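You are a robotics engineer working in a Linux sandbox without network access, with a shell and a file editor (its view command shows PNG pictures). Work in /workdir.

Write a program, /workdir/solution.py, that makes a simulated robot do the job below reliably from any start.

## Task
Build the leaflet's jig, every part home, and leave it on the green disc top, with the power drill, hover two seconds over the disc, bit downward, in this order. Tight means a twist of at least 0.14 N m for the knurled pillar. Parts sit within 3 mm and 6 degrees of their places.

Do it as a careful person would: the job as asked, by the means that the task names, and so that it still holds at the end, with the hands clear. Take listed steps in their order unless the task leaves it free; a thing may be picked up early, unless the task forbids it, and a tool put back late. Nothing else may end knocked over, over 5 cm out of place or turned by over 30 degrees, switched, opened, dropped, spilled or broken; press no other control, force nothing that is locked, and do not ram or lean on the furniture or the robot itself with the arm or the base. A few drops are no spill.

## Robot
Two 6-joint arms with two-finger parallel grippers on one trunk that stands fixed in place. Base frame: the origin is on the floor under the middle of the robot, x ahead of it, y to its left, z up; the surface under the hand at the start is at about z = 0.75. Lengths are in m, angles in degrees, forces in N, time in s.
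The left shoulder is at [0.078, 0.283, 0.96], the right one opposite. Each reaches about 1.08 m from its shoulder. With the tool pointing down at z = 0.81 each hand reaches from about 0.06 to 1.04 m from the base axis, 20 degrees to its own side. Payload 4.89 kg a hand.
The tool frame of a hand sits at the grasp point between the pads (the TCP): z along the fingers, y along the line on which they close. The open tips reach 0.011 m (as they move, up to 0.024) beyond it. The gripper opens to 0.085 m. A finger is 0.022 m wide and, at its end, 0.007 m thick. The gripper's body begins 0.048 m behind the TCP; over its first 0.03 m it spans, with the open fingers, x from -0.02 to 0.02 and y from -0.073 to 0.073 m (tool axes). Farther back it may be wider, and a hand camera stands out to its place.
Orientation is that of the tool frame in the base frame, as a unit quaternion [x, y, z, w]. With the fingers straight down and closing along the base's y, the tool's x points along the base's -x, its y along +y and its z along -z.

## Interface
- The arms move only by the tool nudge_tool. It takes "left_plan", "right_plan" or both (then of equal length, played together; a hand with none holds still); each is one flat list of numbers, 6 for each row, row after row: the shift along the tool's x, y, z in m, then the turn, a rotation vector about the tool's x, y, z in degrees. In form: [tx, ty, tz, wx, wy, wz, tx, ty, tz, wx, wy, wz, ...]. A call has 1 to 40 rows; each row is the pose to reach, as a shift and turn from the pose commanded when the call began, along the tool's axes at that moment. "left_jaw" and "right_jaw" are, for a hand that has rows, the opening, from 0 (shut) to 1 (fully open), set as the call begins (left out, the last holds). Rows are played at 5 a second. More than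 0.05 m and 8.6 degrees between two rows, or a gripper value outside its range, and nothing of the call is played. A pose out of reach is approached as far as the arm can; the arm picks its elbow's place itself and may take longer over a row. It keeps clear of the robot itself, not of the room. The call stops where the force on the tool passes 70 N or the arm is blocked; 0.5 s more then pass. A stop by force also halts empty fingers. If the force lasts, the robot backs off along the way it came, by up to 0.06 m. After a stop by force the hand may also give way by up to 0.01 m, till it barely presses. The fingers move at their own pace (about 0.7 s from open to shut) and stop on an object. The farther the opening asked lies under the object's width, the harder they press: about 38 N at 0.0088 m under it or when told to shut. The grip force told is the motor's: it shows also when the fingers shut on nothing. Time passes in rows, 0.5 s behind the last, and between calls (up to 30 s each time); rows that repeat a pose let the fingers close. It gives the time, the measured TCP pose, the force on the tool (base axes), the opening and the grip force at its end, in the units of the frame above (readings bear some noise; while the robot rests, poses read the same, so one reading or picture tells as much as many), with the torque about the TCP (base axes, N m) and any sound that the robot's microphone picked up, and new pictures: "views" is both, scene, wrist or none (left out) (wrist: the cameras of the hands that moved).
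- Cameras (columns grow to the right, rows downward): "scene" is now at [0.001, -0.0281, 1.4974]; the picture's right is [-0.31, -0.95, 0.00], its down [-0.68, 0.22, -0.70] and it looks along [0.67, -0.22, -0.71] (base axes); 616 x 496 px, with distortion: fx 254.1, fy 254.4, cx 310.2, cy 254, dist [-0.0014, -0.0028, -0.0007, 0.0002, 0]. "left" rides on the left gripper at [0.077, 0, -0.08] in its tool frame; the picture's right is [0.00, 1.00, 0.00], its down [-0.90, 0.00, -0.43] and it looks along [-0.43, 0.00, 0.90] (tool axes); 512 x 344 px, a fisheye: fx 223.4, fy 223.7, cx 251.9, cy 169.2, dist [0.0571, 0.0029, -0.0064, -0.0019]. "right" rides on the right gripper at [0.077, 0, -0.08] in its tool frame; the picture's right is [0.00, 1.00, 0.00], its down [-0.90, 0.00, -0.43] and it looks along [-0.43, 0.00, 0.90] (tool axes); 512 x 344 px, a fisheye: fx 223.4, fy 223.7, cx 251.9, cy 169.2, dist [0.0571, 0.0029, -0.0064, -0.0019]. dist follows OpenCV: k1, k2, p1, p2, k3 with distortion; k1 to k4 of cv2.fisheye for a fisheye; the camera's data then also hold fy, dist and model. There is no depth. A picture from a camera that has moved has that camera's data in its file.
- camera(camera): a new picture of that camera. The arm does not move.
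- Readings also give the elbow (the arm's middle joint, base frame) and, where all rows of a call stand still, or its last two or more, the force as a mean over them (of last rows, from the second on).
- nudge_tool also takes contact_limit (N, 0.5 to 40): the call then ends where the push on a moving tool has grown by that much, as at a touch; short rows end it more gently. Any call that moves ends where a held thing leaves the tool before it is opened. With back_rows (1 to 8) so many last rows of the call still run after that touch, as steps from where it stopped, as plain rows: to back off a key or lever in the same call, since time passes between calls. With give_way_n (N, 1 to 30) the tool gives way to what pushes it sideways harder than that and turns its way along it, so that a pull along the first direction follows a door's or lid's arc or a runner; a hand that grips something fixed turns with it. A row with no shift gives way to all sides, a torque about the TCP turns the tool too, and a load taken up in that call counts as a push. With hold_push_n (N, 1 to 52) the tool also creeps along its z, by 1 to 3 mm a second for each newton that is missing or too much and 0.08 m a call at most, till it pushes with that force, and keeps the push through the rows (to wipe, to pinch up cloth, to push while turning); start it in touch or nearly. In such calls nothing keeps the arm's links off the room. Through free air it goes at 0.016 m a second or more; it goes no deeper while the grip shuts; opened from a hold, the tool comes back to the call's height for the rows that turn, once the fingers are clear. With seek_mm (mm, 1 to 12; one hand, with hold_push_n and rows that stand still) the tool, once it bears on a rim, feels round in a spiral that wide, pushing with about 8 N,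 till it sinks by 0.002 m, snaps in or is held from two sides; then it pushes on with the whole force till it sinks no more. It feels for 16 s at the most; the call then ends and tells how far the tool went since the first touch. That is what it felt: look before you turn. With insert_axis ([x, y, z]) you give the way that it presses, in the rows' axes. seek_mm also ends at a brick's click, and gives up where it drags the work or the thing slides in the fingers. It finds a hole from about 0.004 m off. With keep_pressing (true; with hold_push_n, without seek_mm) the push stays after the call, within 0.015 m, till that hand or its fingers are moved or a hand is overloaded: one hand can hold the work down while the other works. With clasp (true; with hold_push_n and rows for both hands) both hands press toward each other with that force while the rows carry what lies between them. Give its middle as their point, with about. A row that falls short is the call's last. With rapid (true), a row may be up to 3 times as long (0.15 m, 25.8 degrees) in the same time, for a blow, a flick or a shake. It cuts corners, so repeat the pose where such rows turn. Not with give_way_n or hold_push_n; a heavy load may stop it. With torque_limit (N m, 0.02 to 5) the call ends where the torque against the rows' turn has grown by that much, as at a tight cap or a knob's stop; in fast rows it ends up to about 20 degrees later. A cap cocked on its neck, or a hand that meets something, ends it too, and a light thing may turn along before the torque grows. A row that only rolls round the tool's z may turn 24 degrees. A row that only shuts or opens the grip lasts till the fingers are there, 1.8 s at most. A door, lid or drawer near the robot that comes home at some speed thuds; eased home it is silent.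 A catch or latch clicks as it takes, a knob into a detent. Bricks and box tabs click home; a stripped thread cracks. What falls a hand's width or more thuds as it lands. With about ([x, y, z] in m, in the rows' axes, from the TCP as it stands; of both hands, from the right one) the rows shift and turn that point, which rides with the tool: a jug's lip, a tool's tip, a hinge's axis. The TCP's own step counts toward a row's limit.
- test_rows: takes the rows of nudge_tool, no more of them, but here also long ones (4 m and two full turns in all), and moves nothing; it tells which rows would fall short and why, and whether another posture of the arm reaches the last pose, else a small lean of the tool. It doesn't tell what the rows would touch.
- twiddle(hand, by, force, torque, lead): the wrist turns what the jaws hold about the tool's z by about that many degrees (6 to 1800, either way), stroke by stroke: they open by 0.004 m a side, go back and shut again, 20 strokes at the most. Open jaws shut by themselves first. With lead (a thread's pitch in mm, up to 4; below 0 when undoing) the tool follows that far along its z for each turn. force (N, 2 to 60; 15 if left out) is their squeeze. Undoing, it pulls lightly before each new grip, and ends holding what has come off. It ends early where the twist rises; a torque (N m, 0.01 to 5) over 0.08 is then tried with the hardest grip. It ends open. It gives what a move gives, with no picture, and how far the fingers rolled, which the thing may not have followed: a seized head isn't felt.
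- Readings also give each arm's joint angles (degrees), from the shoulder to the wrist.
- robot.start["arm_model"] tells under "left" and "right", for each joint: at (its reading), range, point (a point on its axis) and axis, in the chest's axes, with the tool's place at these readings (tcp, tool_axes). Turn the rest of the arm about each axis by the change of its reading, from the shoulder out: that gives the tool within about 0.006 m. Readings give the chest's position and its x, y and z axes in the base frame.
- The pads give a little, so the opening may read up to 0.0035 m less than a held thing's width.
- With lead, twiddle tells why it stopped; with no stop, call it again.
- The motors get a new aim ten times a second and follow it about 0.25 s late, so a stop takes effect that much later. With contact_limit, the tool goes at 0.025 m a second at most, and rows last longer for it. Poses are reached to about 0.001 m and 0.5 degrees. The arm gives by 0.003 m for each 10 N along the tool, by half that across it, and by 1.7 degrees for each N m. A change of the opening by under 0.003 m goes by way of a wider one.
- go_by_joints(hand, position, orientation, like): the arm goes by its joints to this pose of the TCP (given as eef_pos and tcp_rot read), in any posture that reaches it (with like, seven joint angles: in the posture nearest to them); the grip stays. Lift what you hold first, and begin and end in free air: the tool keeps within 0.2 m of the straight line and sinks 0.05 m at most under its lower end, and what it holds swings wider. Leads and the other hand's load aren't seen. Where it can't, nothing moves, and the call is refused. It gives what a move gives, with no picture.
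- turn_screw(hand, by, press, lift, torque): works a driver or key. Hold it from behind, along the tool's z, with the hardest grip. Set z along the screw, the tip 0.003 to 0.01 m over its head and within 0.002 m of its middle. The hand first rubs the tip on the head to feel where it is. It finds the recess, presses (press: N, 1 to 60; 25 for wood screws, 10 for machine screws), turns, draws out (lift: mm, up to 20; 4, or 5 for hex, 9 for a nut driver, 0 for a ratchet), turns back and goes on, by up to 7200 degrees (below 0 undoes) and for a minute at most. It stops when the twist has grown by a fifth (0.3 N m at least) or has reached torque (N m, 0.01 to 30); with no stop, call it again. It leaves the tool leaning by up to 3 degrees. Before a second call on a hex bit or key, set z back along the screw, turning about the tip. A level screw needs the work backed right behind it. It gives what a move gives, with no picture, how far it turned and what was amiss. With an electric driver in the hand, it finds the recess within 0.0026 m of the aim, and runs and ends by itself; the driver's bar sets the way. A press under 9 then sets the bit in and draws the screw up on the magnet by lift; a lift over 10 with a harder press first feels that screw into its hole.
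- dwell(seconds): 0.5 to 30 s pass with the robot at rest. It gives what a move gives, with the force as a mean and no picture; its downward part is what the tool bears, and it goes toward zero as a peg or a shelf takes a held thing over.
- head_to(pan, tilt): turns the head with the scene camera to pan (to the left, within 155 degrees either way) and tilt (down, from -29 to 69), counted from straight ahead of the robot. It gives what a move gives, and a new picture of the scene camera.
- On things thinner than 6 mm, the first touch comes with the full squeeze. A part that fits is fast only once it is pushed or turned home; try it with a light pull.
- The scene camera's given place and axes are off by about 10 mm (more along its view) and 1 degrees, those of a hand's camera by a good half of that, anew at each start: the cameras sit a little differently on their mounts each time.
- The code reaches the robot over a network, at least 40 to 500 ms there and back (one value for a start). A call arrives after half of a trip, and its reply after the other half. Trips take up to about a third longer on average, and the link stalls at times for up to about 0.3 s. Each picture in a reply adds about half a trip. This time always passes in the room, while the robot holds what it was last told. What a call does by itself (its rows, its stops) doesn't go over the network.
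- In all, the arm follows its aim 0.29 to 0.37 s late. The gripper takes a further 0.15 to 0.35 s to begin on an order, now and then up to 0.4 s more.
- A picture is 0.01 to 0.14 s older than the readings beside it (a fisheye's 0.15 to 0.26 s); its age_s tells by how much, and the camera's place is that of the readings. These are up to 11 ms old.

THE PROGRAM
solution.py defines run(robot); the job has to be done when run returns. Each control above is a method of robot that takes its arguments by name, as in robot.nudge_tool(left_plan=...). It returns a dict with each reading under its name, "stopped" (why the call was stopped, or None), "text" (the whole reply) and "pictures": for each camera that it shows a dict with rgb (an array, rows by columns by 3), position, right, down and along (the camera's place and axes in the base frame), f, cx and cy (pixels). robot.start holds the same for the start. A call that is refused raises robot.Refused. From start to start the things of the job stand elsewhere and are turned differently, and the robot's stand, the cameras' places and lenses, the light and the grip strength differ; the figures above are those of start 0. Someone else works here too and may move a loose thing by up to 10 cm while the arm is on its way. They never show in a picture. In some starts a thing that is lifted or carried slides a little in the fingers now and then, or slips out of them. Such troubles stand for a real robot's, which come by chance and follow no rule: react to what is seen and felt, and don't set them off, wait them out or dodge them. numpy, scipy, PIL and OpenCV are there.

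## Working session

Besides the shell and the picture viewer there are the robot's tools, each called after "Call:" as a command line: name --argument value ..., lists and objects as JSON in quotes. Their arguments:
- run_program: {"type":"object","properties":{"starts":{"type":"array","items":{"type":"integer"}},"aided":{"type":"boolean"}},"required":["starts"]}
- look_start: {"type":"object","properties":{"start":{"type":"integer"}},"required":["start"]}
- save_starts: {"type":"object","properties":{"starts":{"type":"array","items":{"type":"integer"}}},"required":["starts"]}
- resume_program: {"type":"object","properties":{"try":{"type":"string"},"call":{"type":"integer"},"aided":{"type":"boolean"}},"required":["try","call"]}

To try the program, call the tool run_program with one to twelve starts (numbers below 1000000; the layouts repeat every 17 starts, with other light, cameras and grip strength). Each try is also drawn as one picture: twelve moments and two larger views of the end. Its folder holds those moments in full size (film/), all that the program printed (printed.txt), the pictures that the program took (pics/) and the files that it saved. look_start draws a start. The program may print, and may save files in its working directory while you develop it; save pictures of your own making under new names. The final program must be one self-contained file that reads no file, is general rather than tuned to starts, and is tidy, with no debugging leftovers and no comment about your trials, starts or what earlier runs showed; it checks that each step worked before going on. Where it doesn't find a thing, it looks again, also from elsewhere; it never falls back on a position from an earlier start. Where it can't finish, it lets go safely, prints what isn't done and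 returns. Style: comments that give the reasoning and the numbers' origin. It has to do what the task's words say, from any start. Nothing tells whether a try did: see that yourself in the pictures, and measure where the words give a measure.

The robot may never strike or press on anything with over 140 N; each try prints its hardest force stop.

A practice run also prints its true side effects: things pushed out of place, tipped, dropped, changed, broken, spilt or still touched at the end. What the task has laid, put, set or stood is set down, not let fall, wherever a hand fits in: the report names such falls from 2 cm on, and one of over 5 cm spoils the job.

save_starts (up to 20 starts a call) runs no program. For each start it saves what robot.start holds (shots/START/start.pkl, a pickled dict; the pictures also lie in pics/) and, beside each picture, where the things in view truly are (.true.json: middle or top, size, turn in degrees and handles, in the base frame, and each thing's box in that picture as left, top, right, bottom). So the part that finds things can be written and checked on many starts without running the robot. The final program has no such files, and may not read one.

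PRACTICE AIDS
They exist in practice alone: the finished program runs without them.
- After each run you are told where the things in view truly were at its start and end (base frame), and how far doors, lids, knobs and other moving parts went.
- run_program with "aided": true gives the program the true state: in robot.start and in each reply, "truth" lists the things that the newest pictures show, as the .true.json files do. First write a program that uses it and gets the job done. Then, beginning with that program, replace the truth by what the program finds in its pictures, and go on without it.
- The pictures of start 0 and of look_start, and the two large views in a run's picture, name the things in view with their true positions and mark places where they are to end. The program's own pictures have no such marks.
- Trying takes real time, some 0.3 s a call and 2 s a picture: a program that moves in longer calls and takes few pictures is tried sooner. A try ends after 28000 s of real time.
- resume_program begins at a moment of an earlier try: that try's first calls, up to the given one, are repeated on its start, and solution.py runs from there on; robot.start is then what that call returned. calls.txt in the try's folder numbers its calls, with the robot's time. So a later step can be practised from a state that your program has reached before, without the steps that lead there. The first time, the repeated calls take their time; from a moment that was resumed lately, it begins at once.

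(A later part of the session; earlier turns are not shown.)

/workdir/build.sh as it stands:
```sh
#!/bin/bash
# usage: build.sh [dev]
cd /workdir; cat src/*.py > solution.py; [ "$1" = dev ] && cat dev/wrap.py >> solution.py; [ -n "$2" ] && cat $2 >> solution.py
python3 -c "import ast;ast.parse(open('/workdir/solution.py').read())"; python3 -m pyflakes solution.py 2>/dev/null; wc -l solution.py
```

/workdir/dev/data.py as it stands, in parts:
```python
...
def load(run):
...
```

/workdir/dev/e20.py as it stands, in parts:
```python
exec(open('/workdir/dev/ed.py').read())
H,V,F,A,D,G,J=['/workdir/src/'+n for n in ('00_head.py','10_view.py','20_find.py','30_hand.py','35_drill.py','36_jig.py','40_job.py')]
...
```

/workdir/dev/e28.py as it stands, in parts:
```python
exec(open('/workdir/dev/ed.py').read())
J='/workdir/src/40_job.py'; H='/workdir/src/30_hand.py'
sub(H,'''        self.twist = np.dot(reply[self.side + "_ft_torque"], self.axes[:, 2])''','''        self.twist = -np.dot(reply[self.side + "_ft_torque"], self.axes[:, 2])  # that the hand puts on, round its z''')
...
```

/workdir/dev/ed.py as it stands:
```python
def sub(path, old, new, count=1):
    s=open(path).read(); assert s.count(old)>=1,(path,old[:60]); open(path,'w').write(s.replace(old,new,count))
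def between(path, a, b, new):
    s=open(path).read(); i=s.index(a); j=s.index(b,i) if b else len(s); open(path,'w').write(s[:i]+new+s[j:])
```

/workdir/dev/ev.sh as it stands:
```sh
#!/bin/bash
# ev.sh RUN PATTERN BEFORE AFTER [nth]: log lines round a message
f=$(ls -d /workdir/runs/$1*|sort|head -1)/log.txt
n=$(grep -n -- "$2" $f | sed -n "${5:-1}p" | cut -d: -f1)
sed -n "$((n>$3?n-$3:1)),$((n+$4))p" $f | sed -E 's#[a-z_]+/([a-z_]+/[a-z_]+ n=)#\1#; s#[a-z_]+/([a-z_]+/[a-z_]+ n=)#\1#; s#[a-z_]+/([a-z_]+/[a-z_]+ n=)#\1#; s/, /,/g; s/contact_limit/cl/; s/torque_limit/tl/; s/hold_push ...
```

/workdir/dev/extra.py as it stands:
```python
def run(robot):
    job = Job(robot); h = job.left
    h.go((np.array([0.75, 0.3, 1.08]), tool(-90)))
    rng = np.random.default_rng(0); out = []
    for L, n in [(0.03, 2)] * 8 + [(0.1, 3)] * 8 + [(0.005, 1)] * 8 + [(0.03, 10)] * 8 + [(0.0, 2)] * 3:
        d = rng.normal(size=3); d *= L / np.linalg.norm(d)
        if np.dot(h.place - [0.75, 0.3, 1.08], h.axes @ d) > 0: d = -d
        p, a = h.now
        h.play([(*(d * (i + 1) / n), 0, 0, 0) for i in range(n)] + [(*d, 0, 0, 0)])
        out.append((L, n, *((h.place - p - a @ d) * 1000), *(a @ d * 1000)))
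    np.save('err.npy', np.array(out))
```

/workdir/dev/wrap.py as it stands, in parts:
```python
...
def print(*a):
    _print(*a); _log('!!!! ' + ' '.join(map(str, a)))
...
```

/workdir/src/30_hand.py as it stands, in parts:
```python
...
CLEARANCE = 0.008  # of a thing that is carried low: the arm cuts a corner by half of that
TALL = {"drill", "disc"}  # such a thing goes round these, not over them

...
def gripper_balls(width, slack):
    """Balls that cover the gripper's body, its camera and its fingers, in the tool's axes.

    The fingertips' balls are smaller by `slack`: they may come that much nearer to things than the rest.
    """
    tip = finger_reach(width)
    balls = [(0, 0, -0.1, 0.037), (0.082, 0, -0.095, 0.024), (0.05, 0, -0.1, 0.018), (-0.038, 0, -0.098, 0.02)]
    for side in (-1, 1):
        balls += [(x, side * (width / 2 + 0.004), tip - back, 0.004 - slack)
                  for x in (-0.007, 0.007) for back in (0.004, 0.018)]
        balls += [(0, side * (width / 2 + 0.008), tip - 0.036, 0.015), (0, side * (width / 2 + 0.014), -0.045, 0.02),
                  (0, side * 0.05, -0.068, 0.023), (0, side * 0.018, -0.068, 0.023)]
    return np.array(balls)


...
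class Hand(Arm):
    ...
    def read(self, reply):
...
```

```bash
cd /workdir && ./build.sh; for d in runs/039*; do echo $d; grep -E "HOVER power|TIGHT|over_seat [-0-9N]" $d/log.txt | cut -c1-150; done
```

```text
1971 solution.py
runs/039_start124
      TIGHT True 0.09 0.13 0.19 0.19 0.1 0.2 0.2 0.18
      over_seat -0.0
      TIGHT True 0.14 0.15 0.03 0.19 0.18 0.17 0.18 0.21 0.2
      over_seat 0.1
      over_seat -1.0
      over_seat -1.1
        HOVER power drill [0.902, -0.526, 1.266] yaw 127.0 tilt 92
        HOVER power drill [0.902, -0.526, 1.266] yaw 127.0 tilt 92
runs/039_start125
      TIGHT True 0.1 0.05 0.12 0.14 0.12 0.18 0.19 0.18 0.18 0.16 0.25
      over_seat -0.0
      TIGHT True 0.17 0.21 0.17 0.22 0.13 0.23
      over_seat 0.1
      over_seat -1.0
      over_seat -1.0
        HOVER power drill [0.755, -0.466, 1.269] yaw 130.0 tilt 93
        HOVER power drill [0.755, -0.466, 1.269] yaw 130.0 tilt 93
runs/039_start128
      TIGHT True 0.1 0.08 0.1 0.11 0.13 0.15 0.15 0.14 0.2 0.2 0.23
      over_seat -0.2
      TIGHT True 0.12 0.15 0.16 0.18 0.22 0.21
      over_seat -0.0
      over_seat -1.1
      over_seat -1.0
        HOVER power drill [0.807, -0.412, 1.266] yaw 126.0 tilt 93
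        HOVER power drill [0.807, -0.412, 1.266] yaw 126.0 tilt 93
runs/039_start134
      TIGHT True 0.16 0.2 0.22 0.2 0.2 0.27
      over_seat -0.0
      TIGHT True 0.22 0.22 0.24 0.21 0.24
      over_seat -0.0
      over_seat -0.9
      over_seat -1.1
        HOVER power drill [0.785, -0.533, 1.265] yaw -178.0 tilt 90
        HOVER power drill [0.785, -0.533, 1.265] yaw -178.0 tilt 90
```

```bash
cd /workdir && W=210 bash dev/ev.sh 039_start124 "base slipped" 9 10; echo; W=210 bash dev/ev.sh 039_start134 "base slipped" 9 10; echo; echo "all jig/drill slips in the logs:"; for f in runs/0[23]*/log.txt; do grep -B4 -E '!!!! (jig to disc|hover drill|return drill).*(slipped|shifted)' $f | grep -E "go n=" | tail -3 | sed "s#^#$(basename $(dirname $f)) #" | cut -c1-130; done
```

```text
view 51
match_plate [0.8503,0.258,0.811] -99.7 [0.45,0.24,0.31,0.36]
604.1 l take_plate/go n=2  p=[0.8507,0.2584,0.8203] yaw=-99.7 lean=0.1 F=[-0.5,0.2,-0.8] T=[-0.02,0.0,-0.05] w=0.0704 g=0.1 
607.2 l feel/go n=11 {'cl': 6} p=[0.8494,0.2585,0.7918] yaw=-99.7 lean=0.1 F=[0.5,-0.5,-0.4] T=[0.02,0.01,-0.01] w=0.0704 g=0.0 
609.0 l grasp/rest n=3 0.044 p=[0.85,0.2585,0.7932] yaw=-99.7 lean=0.3 F=[1.9,-0.2,1.3] T=[-0.3,-0.11,0.05] w=0.0543 g=28.8 
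610.3 l carry_low/go n=2  p=[0.8492,0.2575,0.8019] yaw=-99.7 lean=0.1 F=[-0.2,0.3,-5.9] T=[0.05,0.01,0.01] w=0.0543 g=29.3 
612.5 l carry_low/go n=20 {'cl': 4} p=[0.8364,0.2452,0.8022] yaw=-82.1 lean=0.1 F=[0.2,0.6,0.5] T=[-0.01,-0.03,0.04] w=0.0546 g=0.2 ["row 7: touch
614.1 l check/rest n=3  p=[0.8368,0.2453,0.8056] yaw=-82.1 lean=0.0 F=[-0.5,0.3,6.9] T=[-0.03,0.09,0.0] w=0.0443 g=1.0 
616.4 l let_go/rest n=3 0.07 p=[0.8368,0.2453,0.8057] yaw=-82.1 lean=0.1 F=[0.1,0.1,-0.0] T=[-0.02,0.0,-0.04] w=0.0705 g=0.1 
!!!! jig to disc: the base slipped out of the fingers
618.3 l withdraw/go n=5  p=[0.8358,0.2452,0.8626] yaw=-82.1 lean=0.1 F=[-0.7,-0.1,0.4] T=[-0.02,-0.01,0.02] w=0.0705 g=0.1 
621.6 l travel/go n=12  p=[0.8124,0.2117,1.0127] yaw=0.3 lean=0.1 F=[0.4,0.2,0.3] T=[-0.03,0.0,-0.01] w=0.0705 g=0.1 
view 52
TRUE jig base [0.837,0.244,0.777] yaw -82.0 tilt 0
TRUE jig bridge [0.837,0.244,0.804] yaw -81.0 tilt 0
TRUE knurled pillar [0.846,0.183,0.794] yaw 128.0 tilt 0
TRUE drill bush [0.833,0.265,0.81] yaw 120.0 tilt 0
TRUE knurled pillar [0.828,0.305,0.794] yaw 49.0 tilt 0
TRUE drill bush [0.84,0.222,0.81] yaw 76.0 tilt 0
TRUE jig board [0.791,0.212,0.76] yaw -90.0 tilt 0

view 57
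match_plate [0.7557,0.2059,0.811] -100.2 [0.31,0.08,0.21]
675.2 l take_plate/go n=3  p=[0.7558,0.2065,0.8213] yaw=-100.3 lean=0.3 F=[0.1,0.5,-1.0] T=[-0.02,0.01,0.03] w=0.07 g=0.1 
678.4 l feel/go n=11 {'cl': 6} p=[0.7555,0.2067,0.7913] yaw=-100.3 lean=0.3 F=[0.7,0.5,0.1] T=[0.04,-0.01,0.01] w=0.07 g=0.2 
680.6 l grasp/rest n=3 0.044 p=[0.7561,0.2066,0.7924] yaw=-100.1 lean=0.2 F=[1.9,-0.2,1.2] T=[0.13,-0.32,-0.24] w=0.054 g=21.2 
682.0 l carry_low/go n=2  p=[0.7553,0.2069,0.7975] yaw=-100.3 lean=0.3 F=[-0.4,0.4,-7.5] T=[0.03,-0.01,0.02] w=0.054 g=21.3 
684.4 l carry_low/go n=20 {'cl': 4} p=[0.7419,0.1993,0.8027] yaw=-81.2 lean=0.1 F=[-0.3,0.1,-0.1] T=[-0.01,-0.01,0.0] w=0.0545 g=0.1 ["row 7: touch
686.0 l check/rest n=3  p=[0.7423,0.1989,0.8055] yaw=-81.2 lean=0.1 F=[-1.3,-0.1,5.8] T=[0.04,0.0,-0.01] w=0.0453 g=0.2 
688.4 l let_go/rest n=3 0.07 p=[0.7424,0.1989,0.8057] yaw=-81.2 lean=0.2 F=[0.1,0.1,0.0] T=[-0.01,-0.01,0.0] w=0.0698 g=0.0 
!!!! jig to disc: the base slipped out of the fingers
690.5 l withdraw/go n=5  p=[0.7437,0.1983,0.8638] yaw=-81.2 lean=0.2 F=[-0.4,0.0,0.7] T=[0.03,0.01,0.0] w=0.0698 g=0.0 
693.9 l travel/go n=12  p=[0.7119,0.2129,1.0126] yaw=0.0 lean=0.3 F=[-0.9,-0.4,-0.3] T=[-0.03,-0.01,-0.01] w=0.0698 g=0.1 
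view 58
TRUE jig base [0.742,0.198,0.777] yaw -81.0 tilt 0
TRUE jig bridge [0.742,0.198,0.804] yaw -81.0 tilt 0
TRUE knurled pillar [0.752,0.137,0.794] yaw 37.0 tilt 0
TRUE drill bush [0.738,0.219,0.81] yaw 32.0 tilt 0
TRUE knurled pillar [0.732,0.259,0.794] yaw 49.0 tilt 0
TRUE drill bush [0.745,0.176,0.81] yaw -30.0 tilt 0
TRUE jig board [0.694,0.211,0.76] yaw -90.0 tilt 0

all jig/drill slips in the logs:
026_start51 869.7 r jig_to_disc/move_base/go n=3  p=[0.6054, 0.2135, 0.8179] yaw=41.4 lean=0.1 F=[-0.2, -0.6, -7.5] T=[-0.01, -0.0
026_start51 873.7 r jig_to_disc/move_base/travel/go n=26  p=[0.5054, 0.2281, 0.9637] yaw=41.3 lean=0.2 F=[0.3, 0.3, -0.2] T=[0.0, 
026_start57 678.6 r jig_to_disc/move_base/go n=3  p=[0.5995, 0.2121, 0.8202] yaw=41.8 lean=0.2 F=[-0.3, -0.1, 0.3] T=[0.01, 0.0, 0
027_start47 730.2 l jig_to_disc/move_base/carry_low/go n=2  p=[0.7712, 0.3551, 0.799] yaw=-93.2 lean=0.4 F=[1.2, -0.1, -8.1] T=[-0
027_start47 731.8 l jig_to_disc/move_base/carry_low/go n=20 {'contact_limit': 4} p=[0.7659, 0.3513, 0.7994] yaw=-87.2 lean=0.6 F=[
030_start60 632.2 r jig_to_disc/move_base/go n=18 0.066 p=[0.7909, -0.4502, 1.045] yaw=4.4 lean=0.3 F=[0.2, -0.3, -0.2] T=[0.0, -0
030_start61 590.2 r jig_to_disc/move_base/go n=19 0.066 p=[0.7718, -0.4759, 1.0389] yaw=2.7 lean=0.1 F=[0.4, 0.4, -0.1] T=[-0.01, 
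030_start62 713.6 r jig_to_disc/move_base/go n=24 0.066 p=[0.7632, -0.5259, 1.0394] yaw=-1.8 lean=0.2 F=[0.4, -0.1, 0.1] T=[0.02, 
030_start63 592.1 r jig_to_disc/move_base/go n=16 0.066 p=[0.7669, -0.5537, 1.0389] yaw=-3.7 lean=10.1 F=[0.5, 0.2, -0.5] T=[0.0, 
030_start64 748.4 r jig_to_disc/move_base/go n=19 0.066 p=[0.7842, -0.4475, 1.0393] yaw=4.4 lean=0.1 F=[0.2, 0.7, -0.1] T=[-0.01, 
030_start65 566.1 r jig_to_disc/move_base/go n=21 0.066 p=[0.8328, -0.5039, 1.0357] yaw=0.3 lean=0.2 F=[-0.2, -0.6, 0.0] T=[0.04, 
031_start66 583.2 r jig_to_disc/move_base/go n=15 0.066 p=[0.7599, -0.5589, 1.0432] yaw=-4.2 lean=0.1 F=[1.1, -0.3, -0.6] T=[-0.01
031_start67 575.8 r jig_to_disc/move_base/go n=15 0.066 p=[0.7479, -0.5002, 1.0384] yaw=-0.0 lean=0.3 F=[0.1, -0.3, 0.5] T=[0.01, 
031_start68 804.3 r jig_to_disc/move_base/go n=2 0.066 p=[0.7408, -0.5164, 1.04] yaw=-0.6 lean=10.0 F=[-0.3, -0.2, 0.1] T=[0.0, 0.
031_start69 737.4 r jig_to_disc/move_base/go n=15 0.066 p=[0.8437, -0.4346, 1.0371] yaw=5.0 lean=0.1 F=[-0.2, 0.0, 1.0] T=[0.01, 0
031_start70 756.0 r jig_to_disc/move_base/go n=4  p=[0.7165, 0.0633, 0.8997] yaw=18.9 lean=0.3 F=[-0.5, -0.3, -0.4] T=[-0.01, 0.03
031_start72 639.6 r jig_to_disc/move_base/go n=27 0.066 p=[0.8008, -0.61, 1.042] yaw=-7.8 lean=19.9 F=[-0.2, 0.1, -0.3] T=[-0.03, 
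031_start73 1032.0 r jig_to_disc/move_base/go n=17 0.066 p=[0.8768, -0.5533, 1.0386] yaw=-3.6 lean=0.5 F=[-0.9, -0.3, -1.3] T=[0.0
032_start86 617.6 l jig_to_disc/move_base/carry_low/go n=2  p=[0.8049, 0.2572, 0.7974] yaw=-96.2 lean=0.3 F=[0.3, 0.0, -7.6] T=[0.
032_start86 620.0 l jig_to_disc/move_base/carry_low/go n=20 {'contact_limit': 4} p=[0.7939, 0.2529, 0.8061] yaw=-80.3 lean=0.5 F=[
032_start88 539.6 l jig_to_disc/move_base/carry_low/go n=2  p=[0.767, 0.2747, 0.7984] yaw=-94.2 lean=0.1 F=[-0.7, 0.4, -7.5] T=[0.
032_start88 541.9 l jig_to_disc/move_base/carry_low/go n=20 {'contact_limit': 4} p=[0.7458, 0.2725, 0.8002] yaw=-70.0 lean=0.0 F=[
032_start88 615.6 r jig_to_disc/move_base/go n=3  p=[0.6536, 0.2624, 0.8171] yaw=41.2 lean=0.1 F=[-0.5, 0.8, -0.1] T=[-0.01, -0.01
034_start70 1117.8 r jig_to_disc/move_base/go n=3  p=[0.7051, 0.1675, 0.8151] yaw=34.3 lean=0.3 F=[0.0, -0.9, -7.1] T=[0.01, 0.01,
034_start70 1120.2 r jig_to_disc/move_base/travel/go n=21  p=[0.7349, -0.0133, 0.9648] yaw=6.5 lean=0.3 F=[1.0, 0.0, -0.2] T=[-0.0
039_start124 610.3 l jig_to_disc/move_base/carry_low/go n=2  p=[0.8492, 0.2575, 0.8019] yaw=-99.7 lean=0.1 F=[-0.2, 0.3, -5.9] T=[
039_start124 612.5 l jig_to_disc/move_base/carry_low/go n=20 {'contact_limit': 4} p=[0.8364, 0.2452, 0.8022] yaw=-82.1 lean=0.1 F=
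039_start134 682.0 l jig_to_disc/move_base/carry_low/go n=2  p=[0.7553, 0.2069, 0.7975] yaw=-100.3 lean=0.3 F=[-0.4, 0.4, -7.5] T=
039_start134 684.4 l jig_to_disc/move_base/carry_low/go n=20 {'contact_limit': 4} p=[0.7419, 0.1993, 0.8027] yaw=-81.2 lean=0.1 F=
```

```bash
cd /workdir && python3 - <<'E'
exec(open('dev/ed.py').read())
sub('src/30_hand.py','''TALL = {"drill", "disc"}  # such a thing goes round these, not over them''','''TALL = {"drill", "disc"}  # what is carried low goes round these, not over them''')
E
./build.sh && awk 'length>120' solution.py | wc -l && diff old/solution_037.py solution.py; cp solution.py old/solution_040.py; cp -r src src_v28; grep -nE "open\(|pickle|truth|_log" solution.py
```

```text
1971 solution.py
0
619a620
> TALL = {"drill", "disc"}  # what is carried low goes round these, not over them
844,848c845,846
<     def carry_low(self, *goals):
<         """Carries the held thing over the goals' places, slowly and close over all that lies between.
< 
<         A turned part that falls even 0.05 can roll off the table. Carried low, it stays where it slips.
<         """
---
>     def low_way(self, goals):
>         """Rows that keep the held thing close over all that lies on the way; None if something tall stands there."""
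854c852
<             while (gap := self.room.gap(around + (0, 0, z, 0))) < CLEARANCE - 1e-4:
---
>             while (gap := self.room.gap(around + (0, 0, z, 0), TALL)) < CLEARANCE - 1e-4:
861,863c859,877
<         if max(place[2] for place, _ in rows) > self.place[2] + 0.1 or self.gap(rows, self.width) < 0.003:
<             self.go(raised(self.aim, 0.025), step=0.01)  # something tall is in the way
<             self.travel(raised(goals[-1], 0.025))
---
>         # Tall things are passed at twice the clearance, unless the way begins or ends nearer to one.
>         cleared = {"table", *self.room.things} - TALL
>         first, last, least = (self.gap(some, self.width, cleared) for some in (rows[:1], rows[-1:], rows))
>         return rows if least > np.clip(min(first, last) - 0.002, -0.01, 2 * CLEARANCE) else None
> 
>     def carry_low(self, *goals):
>         """Carries the held thing over the goals' places, slowly and low, and by the shortest way round what is tall.
> 
>         A turned part that falls even 0.05 can roll off the table. Carried low, it stays where it slips.
>         """
>         end, end_axes = goals[0]
>         corners = [self.place + (end - self.place) * t + heading(bearing(end - self.place) + side) * off
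>                    for t in (0, 0.3, 0.6) for side in (90, -90) for off in (0.03, 0.06, 0.09, 0.12, 0.15)]
>         corners.sort(key=lambda corner: apart(self.place, corner) + apart(corner, end))
>         ways = [goals] + [((corner, axes), *goals) for corner in corners for axes in (self.axes, end_axes)]
>         rows = next(filter(None, map(self.low_way, ways)), None)
>         if rows is None:
>             self.go(raised(self.aim, 0.025), step=0.01)
>             self.travel(raised(goals[-1], 0.025), step=0.01)
```

Call:
run_program --starts '[136,137,138,139,140,141,142,143,144,145,146,147]'

```text
start 136: the program ran to its end; ended at 922 s after 422 calls; force stops 0; side effects: none; picture: runs/040_start136/film.png
truly, at the start (base frame, m): green disc top top [0.735, -0.425, 0.997], turned -1.0 degrees; jig base middle [0.715, 0.26, 0.777], turned -90.0 degrees; jig bridge middle [0.632, 0.26, 0.776], turned -90.0 degrees; knurled pillar middle [0.555, 0.355, 0.78], turned 0.0 degrees; drill bush middle [0.521, 0.032, 0.762], turned 64.0 degrees; knurled pillar middle [0.463, 0.342, 0.771], turned 148.0 degrees; drill bush middle [0.448, 0.207, 0.762], turned -125.0 degrees; power drill middle [0.861, 0.141, 0.888], turned 173.0 degrees; round green disc middle [0.736, -0.425, 0.888], turned -1.0 degrees
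truly, at the end (base frame, m): green disc top top [0.735, -0.425, 0.997], turned -1.0 degrees; jig base middle [0.745, -0.518, 1.004], turned -1.0 degrees; jig bridge middle [0.745, -0.517, 1.032], turned -1.0 degrees; knurled pillar middle [0.683, -0.516, 1.022], turned 127.0 degrees; drill bush middle [0.767, -0.518, 1.038], turned 66.0 degrees; drill bush middle [0.723, -0.517, 1.038], turned -113.0 degrees; power drill middle [0.89, 0.11, 0.888], turned 156.0 degrees; round green disc middle [0.736, -0.425, 0.888], turned -1.0 degrees
truly, parts that move: drill chuck turns from 0 (shut) to 360 (open) degrees: 0 at the start, 0 to 0 on the way, 0 at the end; drill torque collar turns from 0 (shut) to 240 (open) degrees: 240 at the start, 240 to 240 on the way, 240 at the end; drill speed switch slides from 0 (shut) to 12 (open) mm: 0 at the start, 0 to 0 on the way, 0 at the end; drill trigger slides from 0 (shut) to 9 (open) mm: -0 at the start, -0 to -0 on the way, -0 at the end; battery release button turns from 0 (shut) to 12 (open) degrees: -0 at the start, -0 to -0 on the way, -0 at the end; drill direction switch slides from -5 (shut) to 5 (open) mm: 5 at the start, 5 to 5 on the way, 5 at the end
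fit bridge: the fingers met something on the way to the bridge
fit bush: the bush 1 slipped out of the fingers
jig to disc: the base slipped out of the fingers

start 137: the program ran to its end; ended at 819 s after 350 calls; force stops 0; side effects: none; picture: runs/040_start137/film.png
truly, at the start (base frame, m): green disc top top [0.822, -0.344, 0.997], turned 1.0 degrees; jig base middle [0.815, 0.26, 0.777], turned -90.0 degrees; jig bridge middle [0.732, 0.26, 0.776], turned -90.0 degrees; knurled pillar middle [0.542, 0.134, 0.771], turned -170.0 degrees; drill bush middle [0.544, 0.301, 0.762], turned 20.0 degrees; knurled pillar middle [0.538, 0.374, 0.771], turned 143.0 degrees; drill bush middle [0.655, 0.165, 0.77], turned 0.0 degrees; power drill middle [0.978, 0.063, 0.888], turned 176.0 degrees; round green disc middle [0.823, -0.344, 0.888], turned 1.0 degrees
truly, at the end (base frame, m): green disc top top [0.822, -0.344, 0.997], turned 1.0 degrees; jig base middle [0.842, -0.435, 1.004], turned 5.0 degrees; jig bridge middle [0.842, -0.435, 1.032], turned 6.0 degrees; knurled pillar middle [0.78, -0.441, 1.022], turned -35.0 degrees; drill bush middle [0.864, -0.433, 1.038], turned 27.0 degrees; drill bush middle [0.82, -0.437, 1.038], turned 5.0 degrees; power drill middle [0.978, 0.062, 0.888], turned 176.0 degrees; round green disc middle [0.823, -0.344, 0.888], turned 1.0 degrees
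truly, parts that move: drill chuck turns from 0 (shut) to 360 (open) degrees: 0 at the start, 0 to 0 on the way, 0 at the end; drill torque collar turns from 0 (shut) to 240 (open) degrees: 240 at the start, 240 to 240 on the way, 240 at the end; drill speed switch slides from 0 (shut) to 12 (open) mm: 0 at the start, 0 to 0 on the way, 0 at the end; drill trigger slides from 0 (shut) to 9 (open) mm: -0 at the start, -0 to -0 on the way, -0 at the end; battery release button turns from 0 (shut) to 12 (open) degrees: -0 at the start, -0 to -0 on the way, -0 at the end; drill direction switch slides from -5 (shut) to 5 (open) mm: 5 at the start, 5 to 5 on the way, 5 at the end
fit bridge: there is no room to grip the bridge

start 138: the program ran to its end; ended at 810 s after 382 calls; force stops 0; side effects: none; picture: runs/040_start138/film.png
truly, at the start (base frame, m): green disc top top [0.824, -0.497, 0.997], turned 1.0 degrees; jig base middle [0.815, 0.21, 0.777], turned -90.0 degrees; jig bridge middle [0.732, 0.21, 0.776], turned -90.0 degrees; knurled pillar middle [0.655, 0.305, 0.78], turned 0.0 degrees; drill bush middle [0.558, 0.302, 0.762], turned -72.0 degrees; knurled pillar middle [0.588, 0.068, 0.771], turned -81.0 degrees; drill bush middle [0.655, 0.115, 0.77], turned 0.0 degrees; power drill middle [1.003, 0.042, 0.888], turned 157.0 degrees; round green disc middle [0.824, -0.497, 0.888], turned 1.0 degrees
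truly, at the end (base frame, m): green disc top top [0.824, -0.497, 0.997], turned 1.0 degrees; jig base middle [0.826, -0.591, 1.004], turned -6.0 degrees; jig bridge middle [0.826, -0.591, 1.032], turned -6.0 degrees; knurled pillar middle [0.765, -0.584, 1.022], turned 135.0 degrees; drill bush middle [0.848, -0.593, 1.038], turned -119.0 degrees; drill bush middle [0.804, -0.589, 1.038], turned -13.0 degrees; power drill middle [1.002, 0.043, 0.888], turned 157.0 degrees; round green disc middle [0.824, -0.497, 0.888], turned 1.0 degrees
truly, parts that move: drill chuck turns from 0 (shut) to 360 (open) degrees: 0 at the start, 0 to 0 on the way, 0 at the end; drill torque collar turns from 0 (shut) to 240 (open) degrees: 240 at the start, 240 to 240 on the way, 240 at the end; drill speed switch slides from 0 (shut) to 12 (open) mm: 0 at the start, 0 to 0 on the way, 0 at the end; drill trigger slides from 0 (shut) to 9 (open) mm: -0 at the start, -0 to -0 on the way, -0 at the end; battery release button turns from 0 (shut) to 12 (open) degrees: -0 at the start, -0 to -0 on the way, -0 at the end; drill direction switch slides from -5 (shut) to 5 (open) mm: 5 at the start, 5 to 5 on the way, 5 at the end
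fit bridge: there is no room to grip the bridge
fit bush: the bush 2 slipped out of the fingers

start 139: the program ran to its end; ended at 808 s after 387 calls; force stops 0; side effects: none; picture: runs/040_start139/film.png
truly, at the start (base frame, m): green disc top top [0.754, -0.404, 0.997], turned 2.0 degrees; jig base middle [0.765, 0.26, 0.777], turned -90.0 degrees; jig bridge middle [0.682, 0.26, 0.776], turned -90.0 degrees; knurled pillar middle [0.526, 0.236, 0.771], turned -79.0 degrees; drill bush middle [0.605, 0.225, 0.77], turned 0.0 degrees; knurled pillar middle [0.505, 0.09, 0.771], turned 124.0 degrees; drill bush middle [0.516, 0.313, 0.762], turned 115.0 degrees; power drill middle [0.851, 0.038, 0.888], turned 151.0 degrees; round green disc middle [0.755, -0.404, 0.888], turned 2.0 degrees
truly, at the end (base frame, m): green disc top top [0.754, -0.404, 0.997], turned 2.0 degrees; jig base middle [0.76, -0.505, 1.004], turned 0.0 degrees; jig bridge middle [0.761, -0.505, 1.032], turned 0.0 degrees; knurled pillar middle [0.698, -0.505, 1.022], turned 52.0 degrees; drill bush middle [0.739, -0.506, 1.038], turned 1.0 degrees; knurled pillar middle [0.822, -0.505, 1.022], turned 165.0 degrees; drill bush middle [0.783, -0.505, 1.038], turned 114.0 degrees; power drill middle [0.847, 0.042, 0.888], turned 150.0 degrees; round green disc middle [0.755, -0.404, 0.888], turned 2.0 degrees
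truly, parts that move: drill chuck turns from 0 (shut) to 360 (open) degrees: 0 at the start, 0 to 0 on the way, 0 at the end; drill torque collar turns from 0 (shut) to 240 (open) degrees: 240 at the start, 240 to 240 on the way, 240 at the end; drill speed switch slides from 0 (shut) to 12 (open) mm: 0 at the start, 0 to 0 on the way, 0 at the end; drill trigger slides from 0 (shut) to 9 (open) mm: -0 at the start, -0 to -0 on the way, -0 at the end; battery release button turns from 0 (shut) to 12 (open) degrees: -0 at the start, -0 to -0 on the way, -0 at the end; drill direction switch slides from -5 (shut) to 5 (open) mm: 5 at the start, 5 to 5 on the way, 5 at the end
fit pillar: the pillar 2 slipped out of the fingers
jig to disc: the base slipped out of the fingers

start 140: the program ran to its end; ended at 806 s after 344 calls; force stops 0; side effects: none; picture: runs/040_start140/film.png
truly, at the start (base frame, m): green disc top top [0.811, -0.526, 0.997], turned -2.0 degrees; jig base middle [0.815, 0.11, 0.777], turned -90.0 degrees; jig bridge middle [0.732, 0.11, 0.776], turned -90.0 degrees; knurled pillar middle [0.616, -0.095, 0.771], turned -62.0 degrees; drill bush middle [0.585, 0.076, 0.762], turned -20.0 degrees; knurled pillar middle [0.536, 0.203, 0.771], turned 114.0 degrees; drill bush middle [0.655, 0.015, 0.77], turned 0.0 degrees; power drill middle [0.968, -0.051, 0.888], turned 165.0 degrees; round green disc middle [0.812, -0.526, 0.888], turned -2.0 degrees
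truly, at the end (base frame, m): green disc top top [0.811, -0.526, 0.997], turned -2.0 degrees; jig base middle [0.801, -0.618, 1.004], turned 171.0 degrees; jig bridge middle [0.801, -0.619, 1.032], turned 172.0 degrees; knurled pillar middle [0.74, -0.609, 1.022], turned 175.0 degrees; drill bush middle [0.779, -0.616, 1.038], turned 149.0 degrees; drill bush middle [0.823, -0.622, 1.038], turned 172.0 degrees; power drill middle [0.966, -0.05, 0.888], turned 163.0 degrees; round green disc middle [0.812, -0.526, 0.888], turned -2.0 degrees
truly, parts that move: drill chuck turns from 0 (shut) to 360 (open) degrees: 0 at the start, 0 to 0 on the way, 0 at the end; drill torque collar turns from 0 (shut) to 240 (open) degrees: 240 at the start, 240 to 240 on the way, 240 at the end; drill speed switch slides from 0 (shut) to 12 (open) mm: 0 at the start, 0 to 0 on the way, 0 at the end; drill trigger slides from 0 (shut) to 9 (open) mm: -0 at the start, -0 to -0 on the way, -0 at the end; battery release button turns from 0 (shut) to 12 (open) degrees: -0 at the start, -0 to -0 on the way, -0 at the end; drill direction switch slides from -5 (shut) to 5 (open) mm: 5 at the start, 5 to 5 on the way, 5 at the end
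fit bridge: there is no room to grip the bridge

start 141: the program ran to its end; ended at 816 s after 336 calls; force stops 0; side effects: none; picture: runs/040_start141/film.png
truly, at the start (base frame, m): green disc top top [0.878, -0.462, 0.997], turned 2.0 degrees; jig base middle [0.865, 0.21, 0.777], turned -90.0 degrees; jig bridge middle [0.782, 0.21, 0.776], turned -90.0 degrees; knurled pillar middle [0.596, 0.313, 0.771], turned 152.0 degrees; drill bush middle [0.636, 0.18, 0.762], turned -162.0 degrees; knurled pillar middle [0.705, 0.245, 0.78], turned 0.0 degrees; drill bush middle [0.71, 0.033, 0.762], turned 155.0 degrees; power drill middle [1.03, -0.005, 0.888], turned 148.0 degrees; round green disc middle [0.878, -0.462, 0.888], turned 2.0 degrees
truly, at the end (base frame, m): green disc top top [0.878, -0.462, 0.997], turned 2.0 degrees; jig base middle [0.858, 0.261, 0.777], turned -112.0 degrees; jig bridge middle [0.773, 0.219, 0.776], turned -94.0 degrees; knurled pillar middle [0.834, 0.203, 0.794], turned 91.0 degrees; drill bush middle [0.636, 0.18, 0.762], turned -162.0 degrees; knurled pillar middle [0.881, 0.318, 0.794], turned 18.0 degrees; drill bush middle [0.71, 0.033, 0.762], turned 155.0 degrees; power drill middle [1.03, -0.005, 0.888], turned 148.0 degrees; round green disc middle [0.878, -0.462, 0.888], turned 2.0 degrees
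truly, parts that move: drill chuck turns from 0 (shut) to 360 (open) degrees: 0 at the start, 0 to 0 on the way, 0 at the end; drill torque collar turns from 0 (shut) to 240 (open) degrees: 240 at the start, 240 to 240 on the way, 240 at the end; drill speed switch slides from 0 (shut) to 12 (open) mm: 0 at the start, 0 to 0 on the way, 0 at the end; drill trigger slides from 0 (shut) to 9 (open) mm: -0 at the start, -0 to -0 on the way, -0 at the end; battery release button turns from 0 (shut) to 12 (open) degrees: -0 at the start, -0 to -0 on the way, -0 at the end; drill direction switch slides from -5 (shut) to 5 (open) mm: 5 at the start, 5 to 5 on the way, 5 at the end
fit bridge: there is no room to grip the bridge
fit bridge: there is no room to grip the bridge
fit bridge: there is no room to grip the bridge
fit bridge: there is no room to grip the bridge
fit bridge: there is no room to grip the bridge
fit bridge: there is no room to grip the bridge
fit bridge: there is no room to grip the bridge
fit bridge: there is no room to grip the bridge
fit bridge: there is no room to grip the bridge
fit bridge: there is no room to grip the bridge
Not done: fit bridge, fit bush, fit bush, jig to disc, hover drill

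start 142: the program ran to its end; ended at 751 s after 358 calls; force stops 0; side effects: none; picture: runs/040_start142/film.png
truly, at the start (base frame, m): green disc top top [0.712, -0.388, 0.997], turned 0.0 degrees; jig base middle [0.715, 0.26, 0.777], turned -90.0 degrees; jig bridge middle [0.632, 0.26, 0.776], turned -90.0 degrees; knurled pillar middle [0.554, 0.035, 0.771], turned 152.0 degrees; drill bush middle [0.477, 0.119, 0.762], turned 41.0 degrees; knurled pillar middle [0.469, 0.288, 0.771], turned -160.0 degrees; drill bush middle [0.555, 0.165, 0.77], turned 0.0 degrees; power drill middle [0.806, 0.046, 0.888], turned 164.0 degrees; round green disc middle [0.713, -0.388, 0.888], turned 0.0 degrees
truly, at the end (base frame, m): green disc top top [0.712, -0.388, 0.997], turned 0.0 degrees; jig base middle [0.724, -0.487, 1.004], turned 1.0 degrees; jig bridge middle [0.724, -0.487, 1.032], turned 1.0 degrees; drill bush middle [0.746, -0.486, 1.038], turned 42.0 degrees; knurled pillar middle [0.662, -0.488, 1.022], turned -70.0 degrees; drill bush middle [0.702, -0.487, 1.038], turned 2.0 degrees; power drill middle [0.79, 0.047, 0.888], turned 164.0 degrees; round green disc middle [0.713, -0.388, 0.888], turned 0.0 degrees
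truly, parts that move: drill chuck turns from 0 (shut) to 360 (open) degrees: 0 at the start, 0 to 0 on the way, -0 at the end; drill torque collar turns from 0 (shut) to 240 (open) degrees: 240 at the start, 240 to 240 on the way, 240 at the end; drill speed switch slides from 0 (shut) to 12 (open) mm: 0 at the start, 0 to 0 on the way, 0 at the end; drill trigger slides from 0 (shut) to 9 (open) mm: -0 at the start, -0 to -0 on the way, -0 at the end; battery release button turns from 0 (shut) to 12 (open) degrees: -0 at the start, -0 to -0 on the way, -0 at the end; drill direction switch slides from -5 (shut) to 5 (open) mm: 5 at the start, 5 to 5 on the way, 5 at the end

start 143: the program ran to its end; ended at 755 s after 348 calls; force stops 0; side effects: none; picture: runs/040_start143/film.png
truly, at the start (base frame, m): green disc top top [0.754, -0.417, 0.997], turned -2.0 degrees; jig base middle [0.765, 0.21, 0.777], turned -90.0 degrees; jig bridge middle [0.682, 0.21, 0.776], turned -90.0 degrees; knurled pillar middle [0.53, 0.329, 0.771], turned 73.0 degrees; drill bush middle [0.641, 0.039, 0.762], turned -147.0 degrees; knurled pillar middle [0.605, 0.245, 0.78], turned 0.0 degrees; drill bush middle [0.494, 0.125, 0.762], turned -157.0 degrees; power drill middle [0.988, 0.011, 0.888], turned -164.0 degrees; round green disc middle [0.754, -0.417, 0.888], turned -2.0 degrees
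truly, at the end (base frame, m): green disc top top [0.754, -0.417, 0.997], turned -2.0 degrees; jig base middle [0.764, -0.507, 1.004], turned 0.0 degrees; jig bridge middle [0.764, -0.507, 1.032], turned 0.0 degrees; drill bush middle [0.742, -0.507, 1.038], turned -84.0 degrees; knurled pillar middle [0.702, -0.506, 1.022], turned 125.0 degrees; drill bush middle [0.786, -0.507, 1.038], turned -157.0 degrees; power drill middle [0.986, 0.01, 0.888], turned -165.0 degrees; round green disc middle [0.754, -0.417, 0.888], turned -2.0 degrees
truly, parts that move: drill chuck turns from 0 (shut) to 360 (open) degrees: 0 at the start, 0 to 0 on the way, 0 at the end; drill torque collar turns from 0 (shut) to 240 (open) degrees: 240 at the start, 240 to 240 on the way, 240 at the end; drill speed switch slides from 0 (shut) to 12 (open) mm: 0 at the start, 0 to 0 on the way, 0 at the end; battery release button turns from 0 (shut) to 12 (open) degrees: -0 at the start, -0 to -0 on the way, -0 at the end; drill trigger slides from 0 (shut) to 9 (open) mm: -0 at the start, -0 to -0 on the way, -0 at the end; drill direction switch slides from -5 (shut) to 5 (open) mm: 5 at the start, 5 to 5 on the way, 5 at the end
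fit bridge: the bridge is no longer where it was

start 144: the program ran to its end; ended at 901 s after 374 calls; force stops 0; side effects: none; picture: runs/040_start144/film.png
truly, at the start (base frame, m): green disc top top [0.836, -0.462, 0.997], turned 0.0 degrees; jig base middle [0.815, 0.16, 0.777], turned -90.0 degrees; jig bridge middle [0.732, 0.16, 0.776], turned -90.0 degrees; knurled pillar middle [0.655, 0.255, 0.78], turned 0.0 degrees; drill bush middle [0.543, 0.099, 0.762], turned 2.0 degrees; knurled pillar middle [0.552, 0.145, 0.771], turned -159.0 degrees; drill bush middle [0.578, -0.082, 0.762], turned 64.0 degrees; power drill middle [1.02, -0.025, 0.888], turned 150.0 degrees; round green disc middle [0.836, -0.462, 0.888], turned 0.0 degrees
truly, at the end (base frame, m): green disc top top [0.836, -0.462, 0.997], turned 0.0 degrees; jig base middle [0.841, -0.551, 1.004], turned -3.0 degrees; jig bridge middle [0.84, -0.551, 1.032], turned -3.0 degrees; knurled pillar middle [0.779, -0.548, 1.022], turned 126.0 degrees; drill bush middle [0.818, -0.55, 1.038], turned 1.0 degrees; knurled pillar middle [0.902, -0.554, 1.022], turned -158.0 degrees; drill bush middle [0.862, -0.552, 1.038], turned 65.0 degrees; power drill middle [1.026, -0.027, 0.888], turned 150.0 degrees; round green disc middle [0.836, -0.462, 0.888], turned 0.0 degrees
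truly, parts that move: drill chuck turns from 0 (shut) to 360 (open) degrees: 0 at the start, 0 to 0 on the way, -0 at the end; drill torque collar turns from 0 (shut) to 240 (open) degrees: 240 at the start, 240 to 240 on the way, 240 at the end; drill trigger slides from 0 (shut) to 9 (open) mm: -0 at the start, -0 to -0 on the way, -0 at the end; battery release button turns from 0 (shut) to 12 (open) degrees: -0 at the start, -0 to -0 on the way, -0 at the end; drill speed switch slides from 0 (shut) to 12 (open) mm: 0 at the start, 0 to 0 on the way, 0 at the end; drill direction switch slides from -5 (shut) to 5 (open) mm: 5 at the start, 5 to 5 on the way, 5 at the end
fit bridge: there is no room to grip the bridge

start 145: the program ran to its end; ended at 759 s after 346 calls; force stops 0; side effects: none; picture: runs/040_start145/film.png
truly, at the start (base frame, m): green disc top top [0.775, -0.36, 0.997], turned 3.0 degrees; jig base middle [0.765, 0.26, 0.777], turned -90.0 degrees; jig bridge middle [0.682, 0.26, 0.776], turned -90.0 degrees; knurled pillar middle [0.605, 0.355, 0.78], turned 0.0 degrees; drill bush middle [0.546, 0.061, 0.762], turned -2.0 degrees; knurled pillar middle [0.605, 0.295, 0.78], turned 0.0 degrees; drill bush middle [0.505, 0.187, 0.762], turned -106.0 degrees; power drill middle [0.956, 0.083, 0.888], turned -164.0 degrees; round green disc middle [0.775, -0.36, 0.888], turned 3.0 degrees
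truly, at the end (base frame, m): green disc top top [0.775, -0.36, 0.997], turned 3.0 degrees; jig base middle [0.792, -0.438, 1.004], turned 5.0 degrees; jig bridge middle [0.792, -0.438, 1.032], turned 5.0 degrees; drill bush middle [0.814, -0.436, 1.038], turned 3.0 degrees; knurled pillar middle [0.73, -0.443, 1.022], turned -166.0 degrees; drill bush middle [0.77, -0.44, 1.038], turned -107.0 degrees; power drill middle [0.957, 0.086, 0.888], turned -163.0 degrees; round green disc middle [0.775, -0.36, 0.888], turned 3.0 degrees
truly, parts that move: drill chuck turns from 0 (shut) to 360 (open) degrees: 0 at the start, 0 to 0 on the way, 0 at the end; drill torque collar turns from 0 (shut) to 240 (open) degrees: 240 at the start, 240 to 240 on the way, 240 at the end; drill trigger slides from 0 (shut) to 9 (open) mm: -0 at the start, -0 to -0 on the way, -0 at the end; drill speed switch slides from 0 (shut) to 12 (open) mm: 0 at the start, 0 to 0 on the way, 0 at the end; battery release button turns from 0 (shut) to 12 (open) degrees: -0 at the start, -0 to -0 on the way, -0 at the end; drill direction switch slides from -5 (shut) to 5 (open) mm: 5 at the start, 5 to 5 on the way, 5 at the end
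fit bridge: the bridge is no longer where it was

start 146: the program ran to its end; ended at 847 s after 353 calls; force stops 0; side effects: none; picture: runs/040_start146/film.png
truly, at the start (base frame, m): green disc top top [0.764, -0.382, 0.997], turned 1.0 degrees; jig base middle [0.765, 0.26, 0.777], turned -90.0 degrees; jig bridge middle [0.682, 0.26, 0.776], turned -90.0 degrees; knurled pillar middle [0.514, 0.24, 0.771], turned 105.0 degrees; drill bush middle [0.529, 0.07, 0.762], turned -48.0 degrees; knurled pillar middle [0.605, 0.295, 0.78], turned 0.0 degrees; drill bush middle [0.505, 0.356, 0.762], turned 32.0 degrees; power drill middle [0.951, 0.043, 0.888], turned 161.0 degrees; round green disc middle [0.764, -0.382, 0.888], turned 1.0 degrees
truly, at the end (base frame, m): green disc top top [0.764, -0.382, 0.997], turned 1.0 degrees; jig base middle [0.789, -0.468, 1.004], turned 3.0 degrees; jig bridge middle [0.789, -0.468, 1.032], turned 3.0 degrees; drill bush middle [0.811, -0.467, 1.038], turned -47.0 degrees; knurled pillar middle [0.727, -0.471, 1.022], turned 132.0 degrees; drill bush middle [0.767, -0.469, 1.038], turned 27.0 degrees; power drill middle [0.95, 0.045, 0.888], turned 160.0 degrees; round green disc middle [0.764, -0.382, 0.888], turned 1.0 degrees
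truly, parts that move: drill chuck turns from 0 (shut) to 360 (open) degrees: 0 at the start, 0 to 0 on the way, 0 at the end; drill torque collar turns from 0 (shut) to 240 (open) degrees: 240 at the start, 240 to 240 on the way, 240 at the end; drill speed switch slides from 0 (shut) to 12 (open) mm: 0 at the start, 0 to 0 on the way, 0 at the end; drill trigger slides from 0 (shut) to 9 (open) mm: -0 at the start, -0 to -0 on the way, -0 at the end; battery release button turns from 0 (shut) to 12 (open) degrees: -0 at the start, -0 to -0 on the way, -0 at the end; drill direction switch slides from -5 (shut) to 5 (open) mm: 5 at the start, 5 to 5 on the way, 5 at the end
fit bridge: the bridge is no longer where it was

start 147: the program ran to its end; ended at 773 s after 327 calls; force stops 0; side effects: none; picture: runs/040_start147/film.png
truly, at the start (base frame, m): green disc top top [0.756, -0.433, 0.997], turned 2.0 degrees; jig base middle [0.765, 0.26, 0.777], turned -90.0 degrees; jig bridge middle [0.682, 0.26, 0.776], turned -90.0 degrees; knurled pillar middle [0.489, 0.335, 0.771], turned -150.0 degrees; drill bush middle [0.527, 0.142, 0.762], turned 80.0 degrees; knurled pillar middle [0.511, 0.402, 0.771], turned 26.0 degrees; drill bush middle [0.5, 0.193, 0.762], turned -101.0 degrees; power drill middle [0.918, 0.062, 0.888], turned 176.0 degrees; round green disc middle [0.757, -0.433, 0.888], turned 2.0 degrees
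truly, at the end (base frame, m): green disc top top [0.756, -0.433, 0.997], turned 2.0 degrees; jig base middle [0.757, -0.517, 1.004], turned -1.0 degrees; jig bridge middle [0.758, -0.517, 1.032], turned -1.0 degrees; knurled pillar middle [0.695, -0.516, 1.022], turned -25.0 degrees; drill bush middle [0.736, -0.517, 1.038], turned 110.0 degrees; knurled pillar middle [0.819, -0.518, 1.022], turned 84.0 degrees; drill bush middle [0.78, -0.517, 1.038], turned -103.0 degrees; power drill middle [0.912, 0.061, 0.888], turned 176.0 degrees; round green disc middle [0.757, -0.433, 0.888], turned 2.0 degrees
truly, parts that move: drill chuck turns from 0 (shut) to 360 (open) degrees: 0 at the start, 0 to 0 on the way, 0 at the end; drill torque collar turns from 0 (shut) to 240 (open) degrees: 240 at the start, 240 to 240 on the way, 240 at the end; drill speed switch slides from 0 (shut) to 12 (open) mm: 0 at the start, 0 to 0 on the way, 0 at the end; drill trigger slides from 0 (shut) to 9 (open) mm: -0 at the start, -0 to -0 on the way, -0 at the end; battery release button turns from 0 (shut) to 12 (open) degrees: -0 at the start, -0 to -0 on the way, -0 at the end; drill direction switch slides from -5 (shut) to 5 (open) mm: 5 at the start, 5 to 5 on the way, 5 at the end
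```

```bash
cd /workdir && ls runs/040_start141/pics | grep -v json | tr '\n' ' '; echo; sed -n 165,215p runs/040_start141/calls.txt | sed 's/ s nudge_tool/n/; s/ s camera/C/' | tr '\n' ';'; sed -n '/^def rectangles/,/^def /p' src/*.py; cat dev/resume.py
```

```text
000_left.png 000_right.png 000_scene.png 002_right.png 005_right.png 009_left.png 011_left.png 014_left.png 016_left.png 019_left.png 021_left.png 024_left.png 028_left.png 032_right.png 034_right.png 038_left.png 041_left.png 043_left.png 046_left.png 061_left.png 064_left.png 066_left.png 069_left.png 078_left.png 140_left.png 142_left.png 144_left.png 146_left.png 149_left.png 151_left.png 153_left.png 155_left.png 157_left.png 160_left.png 175_left.png 177_left.png 179_left.png 186_left.png 247_left.png 249_left.png 253_left.png 255_left.png 257_left.png 265_left.png 268_left.png 270_left.png 272_left.png 280_left.png 283_left.png 285_left.png 287_left.png 295_left.png 298_left.png 300_left.png 302_left.png 310_left.png 313_left.png 315_left.png 317_left.png 325_left.png 328_left.png 330_left.png 332_left.png 340_left.png 343_left.png 345_left.png 347_left.png 354_left.png 358_left.png 360_left.png 362_left.png 369_left.png 372_left.png 374_left.png 377_left.png 384_left.png 
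165 417.2n;166 418.8n;167 422.6n;168 426.0n;169 427.4n;170 431.1n;171 434.4n;172 435.9n;173 439.3n;174 442.8n;175 444.2n;176 448.0n;177 452.0n;178 453.6n;179 457.2n;180 460.7n;181 462.2n;182 465.4n;183 467.3n;184 471.3n;185 473.6n;186 474.8n;187 476.0n;188 477.3n;189 478.5n;190 479.8n;191 481.0n;192 482.3n;193 483.5n;194 484.7n;195 485.9n;196 487.3n;197 489.8n;198 491.5n;199 493.4n;200 495.0n;201 497.6n;202 499.6n;203 504.9n;204 506.6n;205 509.3n;206 509.9C;207 511.8n;208 512.2C;209 514.4n;210 519.6n;211 521.0n;212 521.5C;213 523.1n;214 523.5C;215 527.0n;def rectangles(views, colour, grid, speck=1):
    """Patches of a colour as rectangles in the grid's plane: (middle, yaw of the long side, length, width).

    Most of the views must agree, and what is thinner than `speck` steps of the grid is left out.
    """
    votes = sum((is_colour(colour, rgb) - 0.45) * seen for rgb, seen in (v.sample(grid) for v in views))
    mask = cv2.morphologyEx((votes > 0).astype(np.uint8), cv2.MORPH_OPEN, np.ones((speck, speck), np.uint8))
    step = grid[1, 0, 0] - grid[0, 0, 0]
    found = []
    for outline in cv2.findContours(mask, cv2.RETR_EXTERNAL, cv2.CHAIN_APPROX_SIMPLE)[0]:
        corners = cv2.boxPoints(cv2.minAreaRect(outline))[:, ::-1] * step + grid[0, 0, :2]
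        short, long = sorted((corners[1] - corners[0], corners[2] - corners[1]), key=np.linalg.norm)
        found.append((at(corners.mean(0), grid[0, 0, 2]), bearing(long),
                      np.linalg.norm(long) + step, np.linalg.norm(short) + step))
    return found


# ---------------------------------------------------------------- the two plates

def spot_plate(view, plate, top, near=(0.7, 0.1), half=(0.4, 0.55)):
# resume.py RUN [INDEX]: lists the steps' states, or writes dev/extra.py that resumes at one
import sys,glob,pickle
d=glob.glob(f'/workdir/runs/{sys.argv[1]}*')[0]; S=pickle.load(open(d+'/states.pkl','rb'))
if len(sys.argv)<3:
    for i,s in enumerate(S): print(i,s[:4])
else:
    name,a,t,calls,job,room,hands=S[int(sys.argv[2])]
    open('/workdir/dev/extra.py','w').write(f'''
def _init(self, robot):
    self.robot, self.room = robot, Room()
    vars(self.room).update({room}); vars(self).update({job})
    for side, d in zip(('left','right'), ({hands[0]}, {hands[1]})):
        h = Hand.__new__(Hand); vars(h).update(d); h.robot, h.room = robot, self.room; setattr(self, side, h); h.read(robot.start) if side+'_eef_pos' in robot.start else None
        if not hasattr(h, 'reply'): h.reply = robot.start; h.read(robot.dwell(seconds=0.5))
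Job.__init__ = _init
_CALLS[0] = {calls}
_steps = Job.steps
def _steps2(self):
    s = _steps(self); i = [(x[0].__name__, repr(x[1:])) for x in s].index(({name!r}, {a!r})); return s[i:]
Job.steps = _steps2
''')
    print(d.split('/')[-1],'call',calls,name,a,t)
```

```bash
cd /workdir && sed -n 215,250p runs/040_start141/calls.txt | sed 's/ s nudge_tool/n/; s/ s camera/C/' | tr '\n' ';'; cat > dev/pm.py <<'E'
import cv2, numpy as np, json, sys, glob
d=glob.glob(f'/workdir/runs/{sys.argv[1]}*')[0]+'/pics/'; ims=[]
for n in sys.argv[2:]:
    f=glob.glob(f'{d}{int(n):03d}_*.png')[0]; im=cv2.resize(cv2.imread(f),(512,344)); j=json.load(open(f[:-3]+'json')); print(n,np.round(j['position'],3))
    cv2.putText(im,n,(5,20),0,0.7,(0,255,255),2); ims.append(im)
while len(ims)%3: ims.append(ims[0]*0)
cv2.imwrite('/workdir/pics/m.png',np.vstack([np.hstack(ims[i:i+3]) for i in range(0,len(ims),3)]))
E
python3 dev/pm.py 040_start141 249 253 255 257 268 272
```

```text
215 527.0n;216 527.4C;217 531.5n;218 536.9n;219 541.1n;220 543.0n;221 544.6n;222 547.3n;223 547.7C;224 553.2n;225 554.6n;226 555.1C;227 556.8n;228 557.2C;229 560.6n;230 561.0C;231 564.9n;232 570.4n;233 574.0n;234 575.9n;235 577.7n;236 580.5n;237 580.9C;238 586.3n;239 587.7n;240 588.1C;241 589.8n;242 590.2C;243 593.6n;244 594.1C;245 598.0n;246 603.3n;247 607.0n;248 608.8n;249 610.5n;250 613.1n;249 [0.786 0.244 0.948]
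253 [0.848 0.23  0.982]
255 [0.85  0.234 0.954]
257 [0.782 0.219 1.023]
268 [0.848 0.23  0.982]
272 [0.777 0.22  1.026]
```

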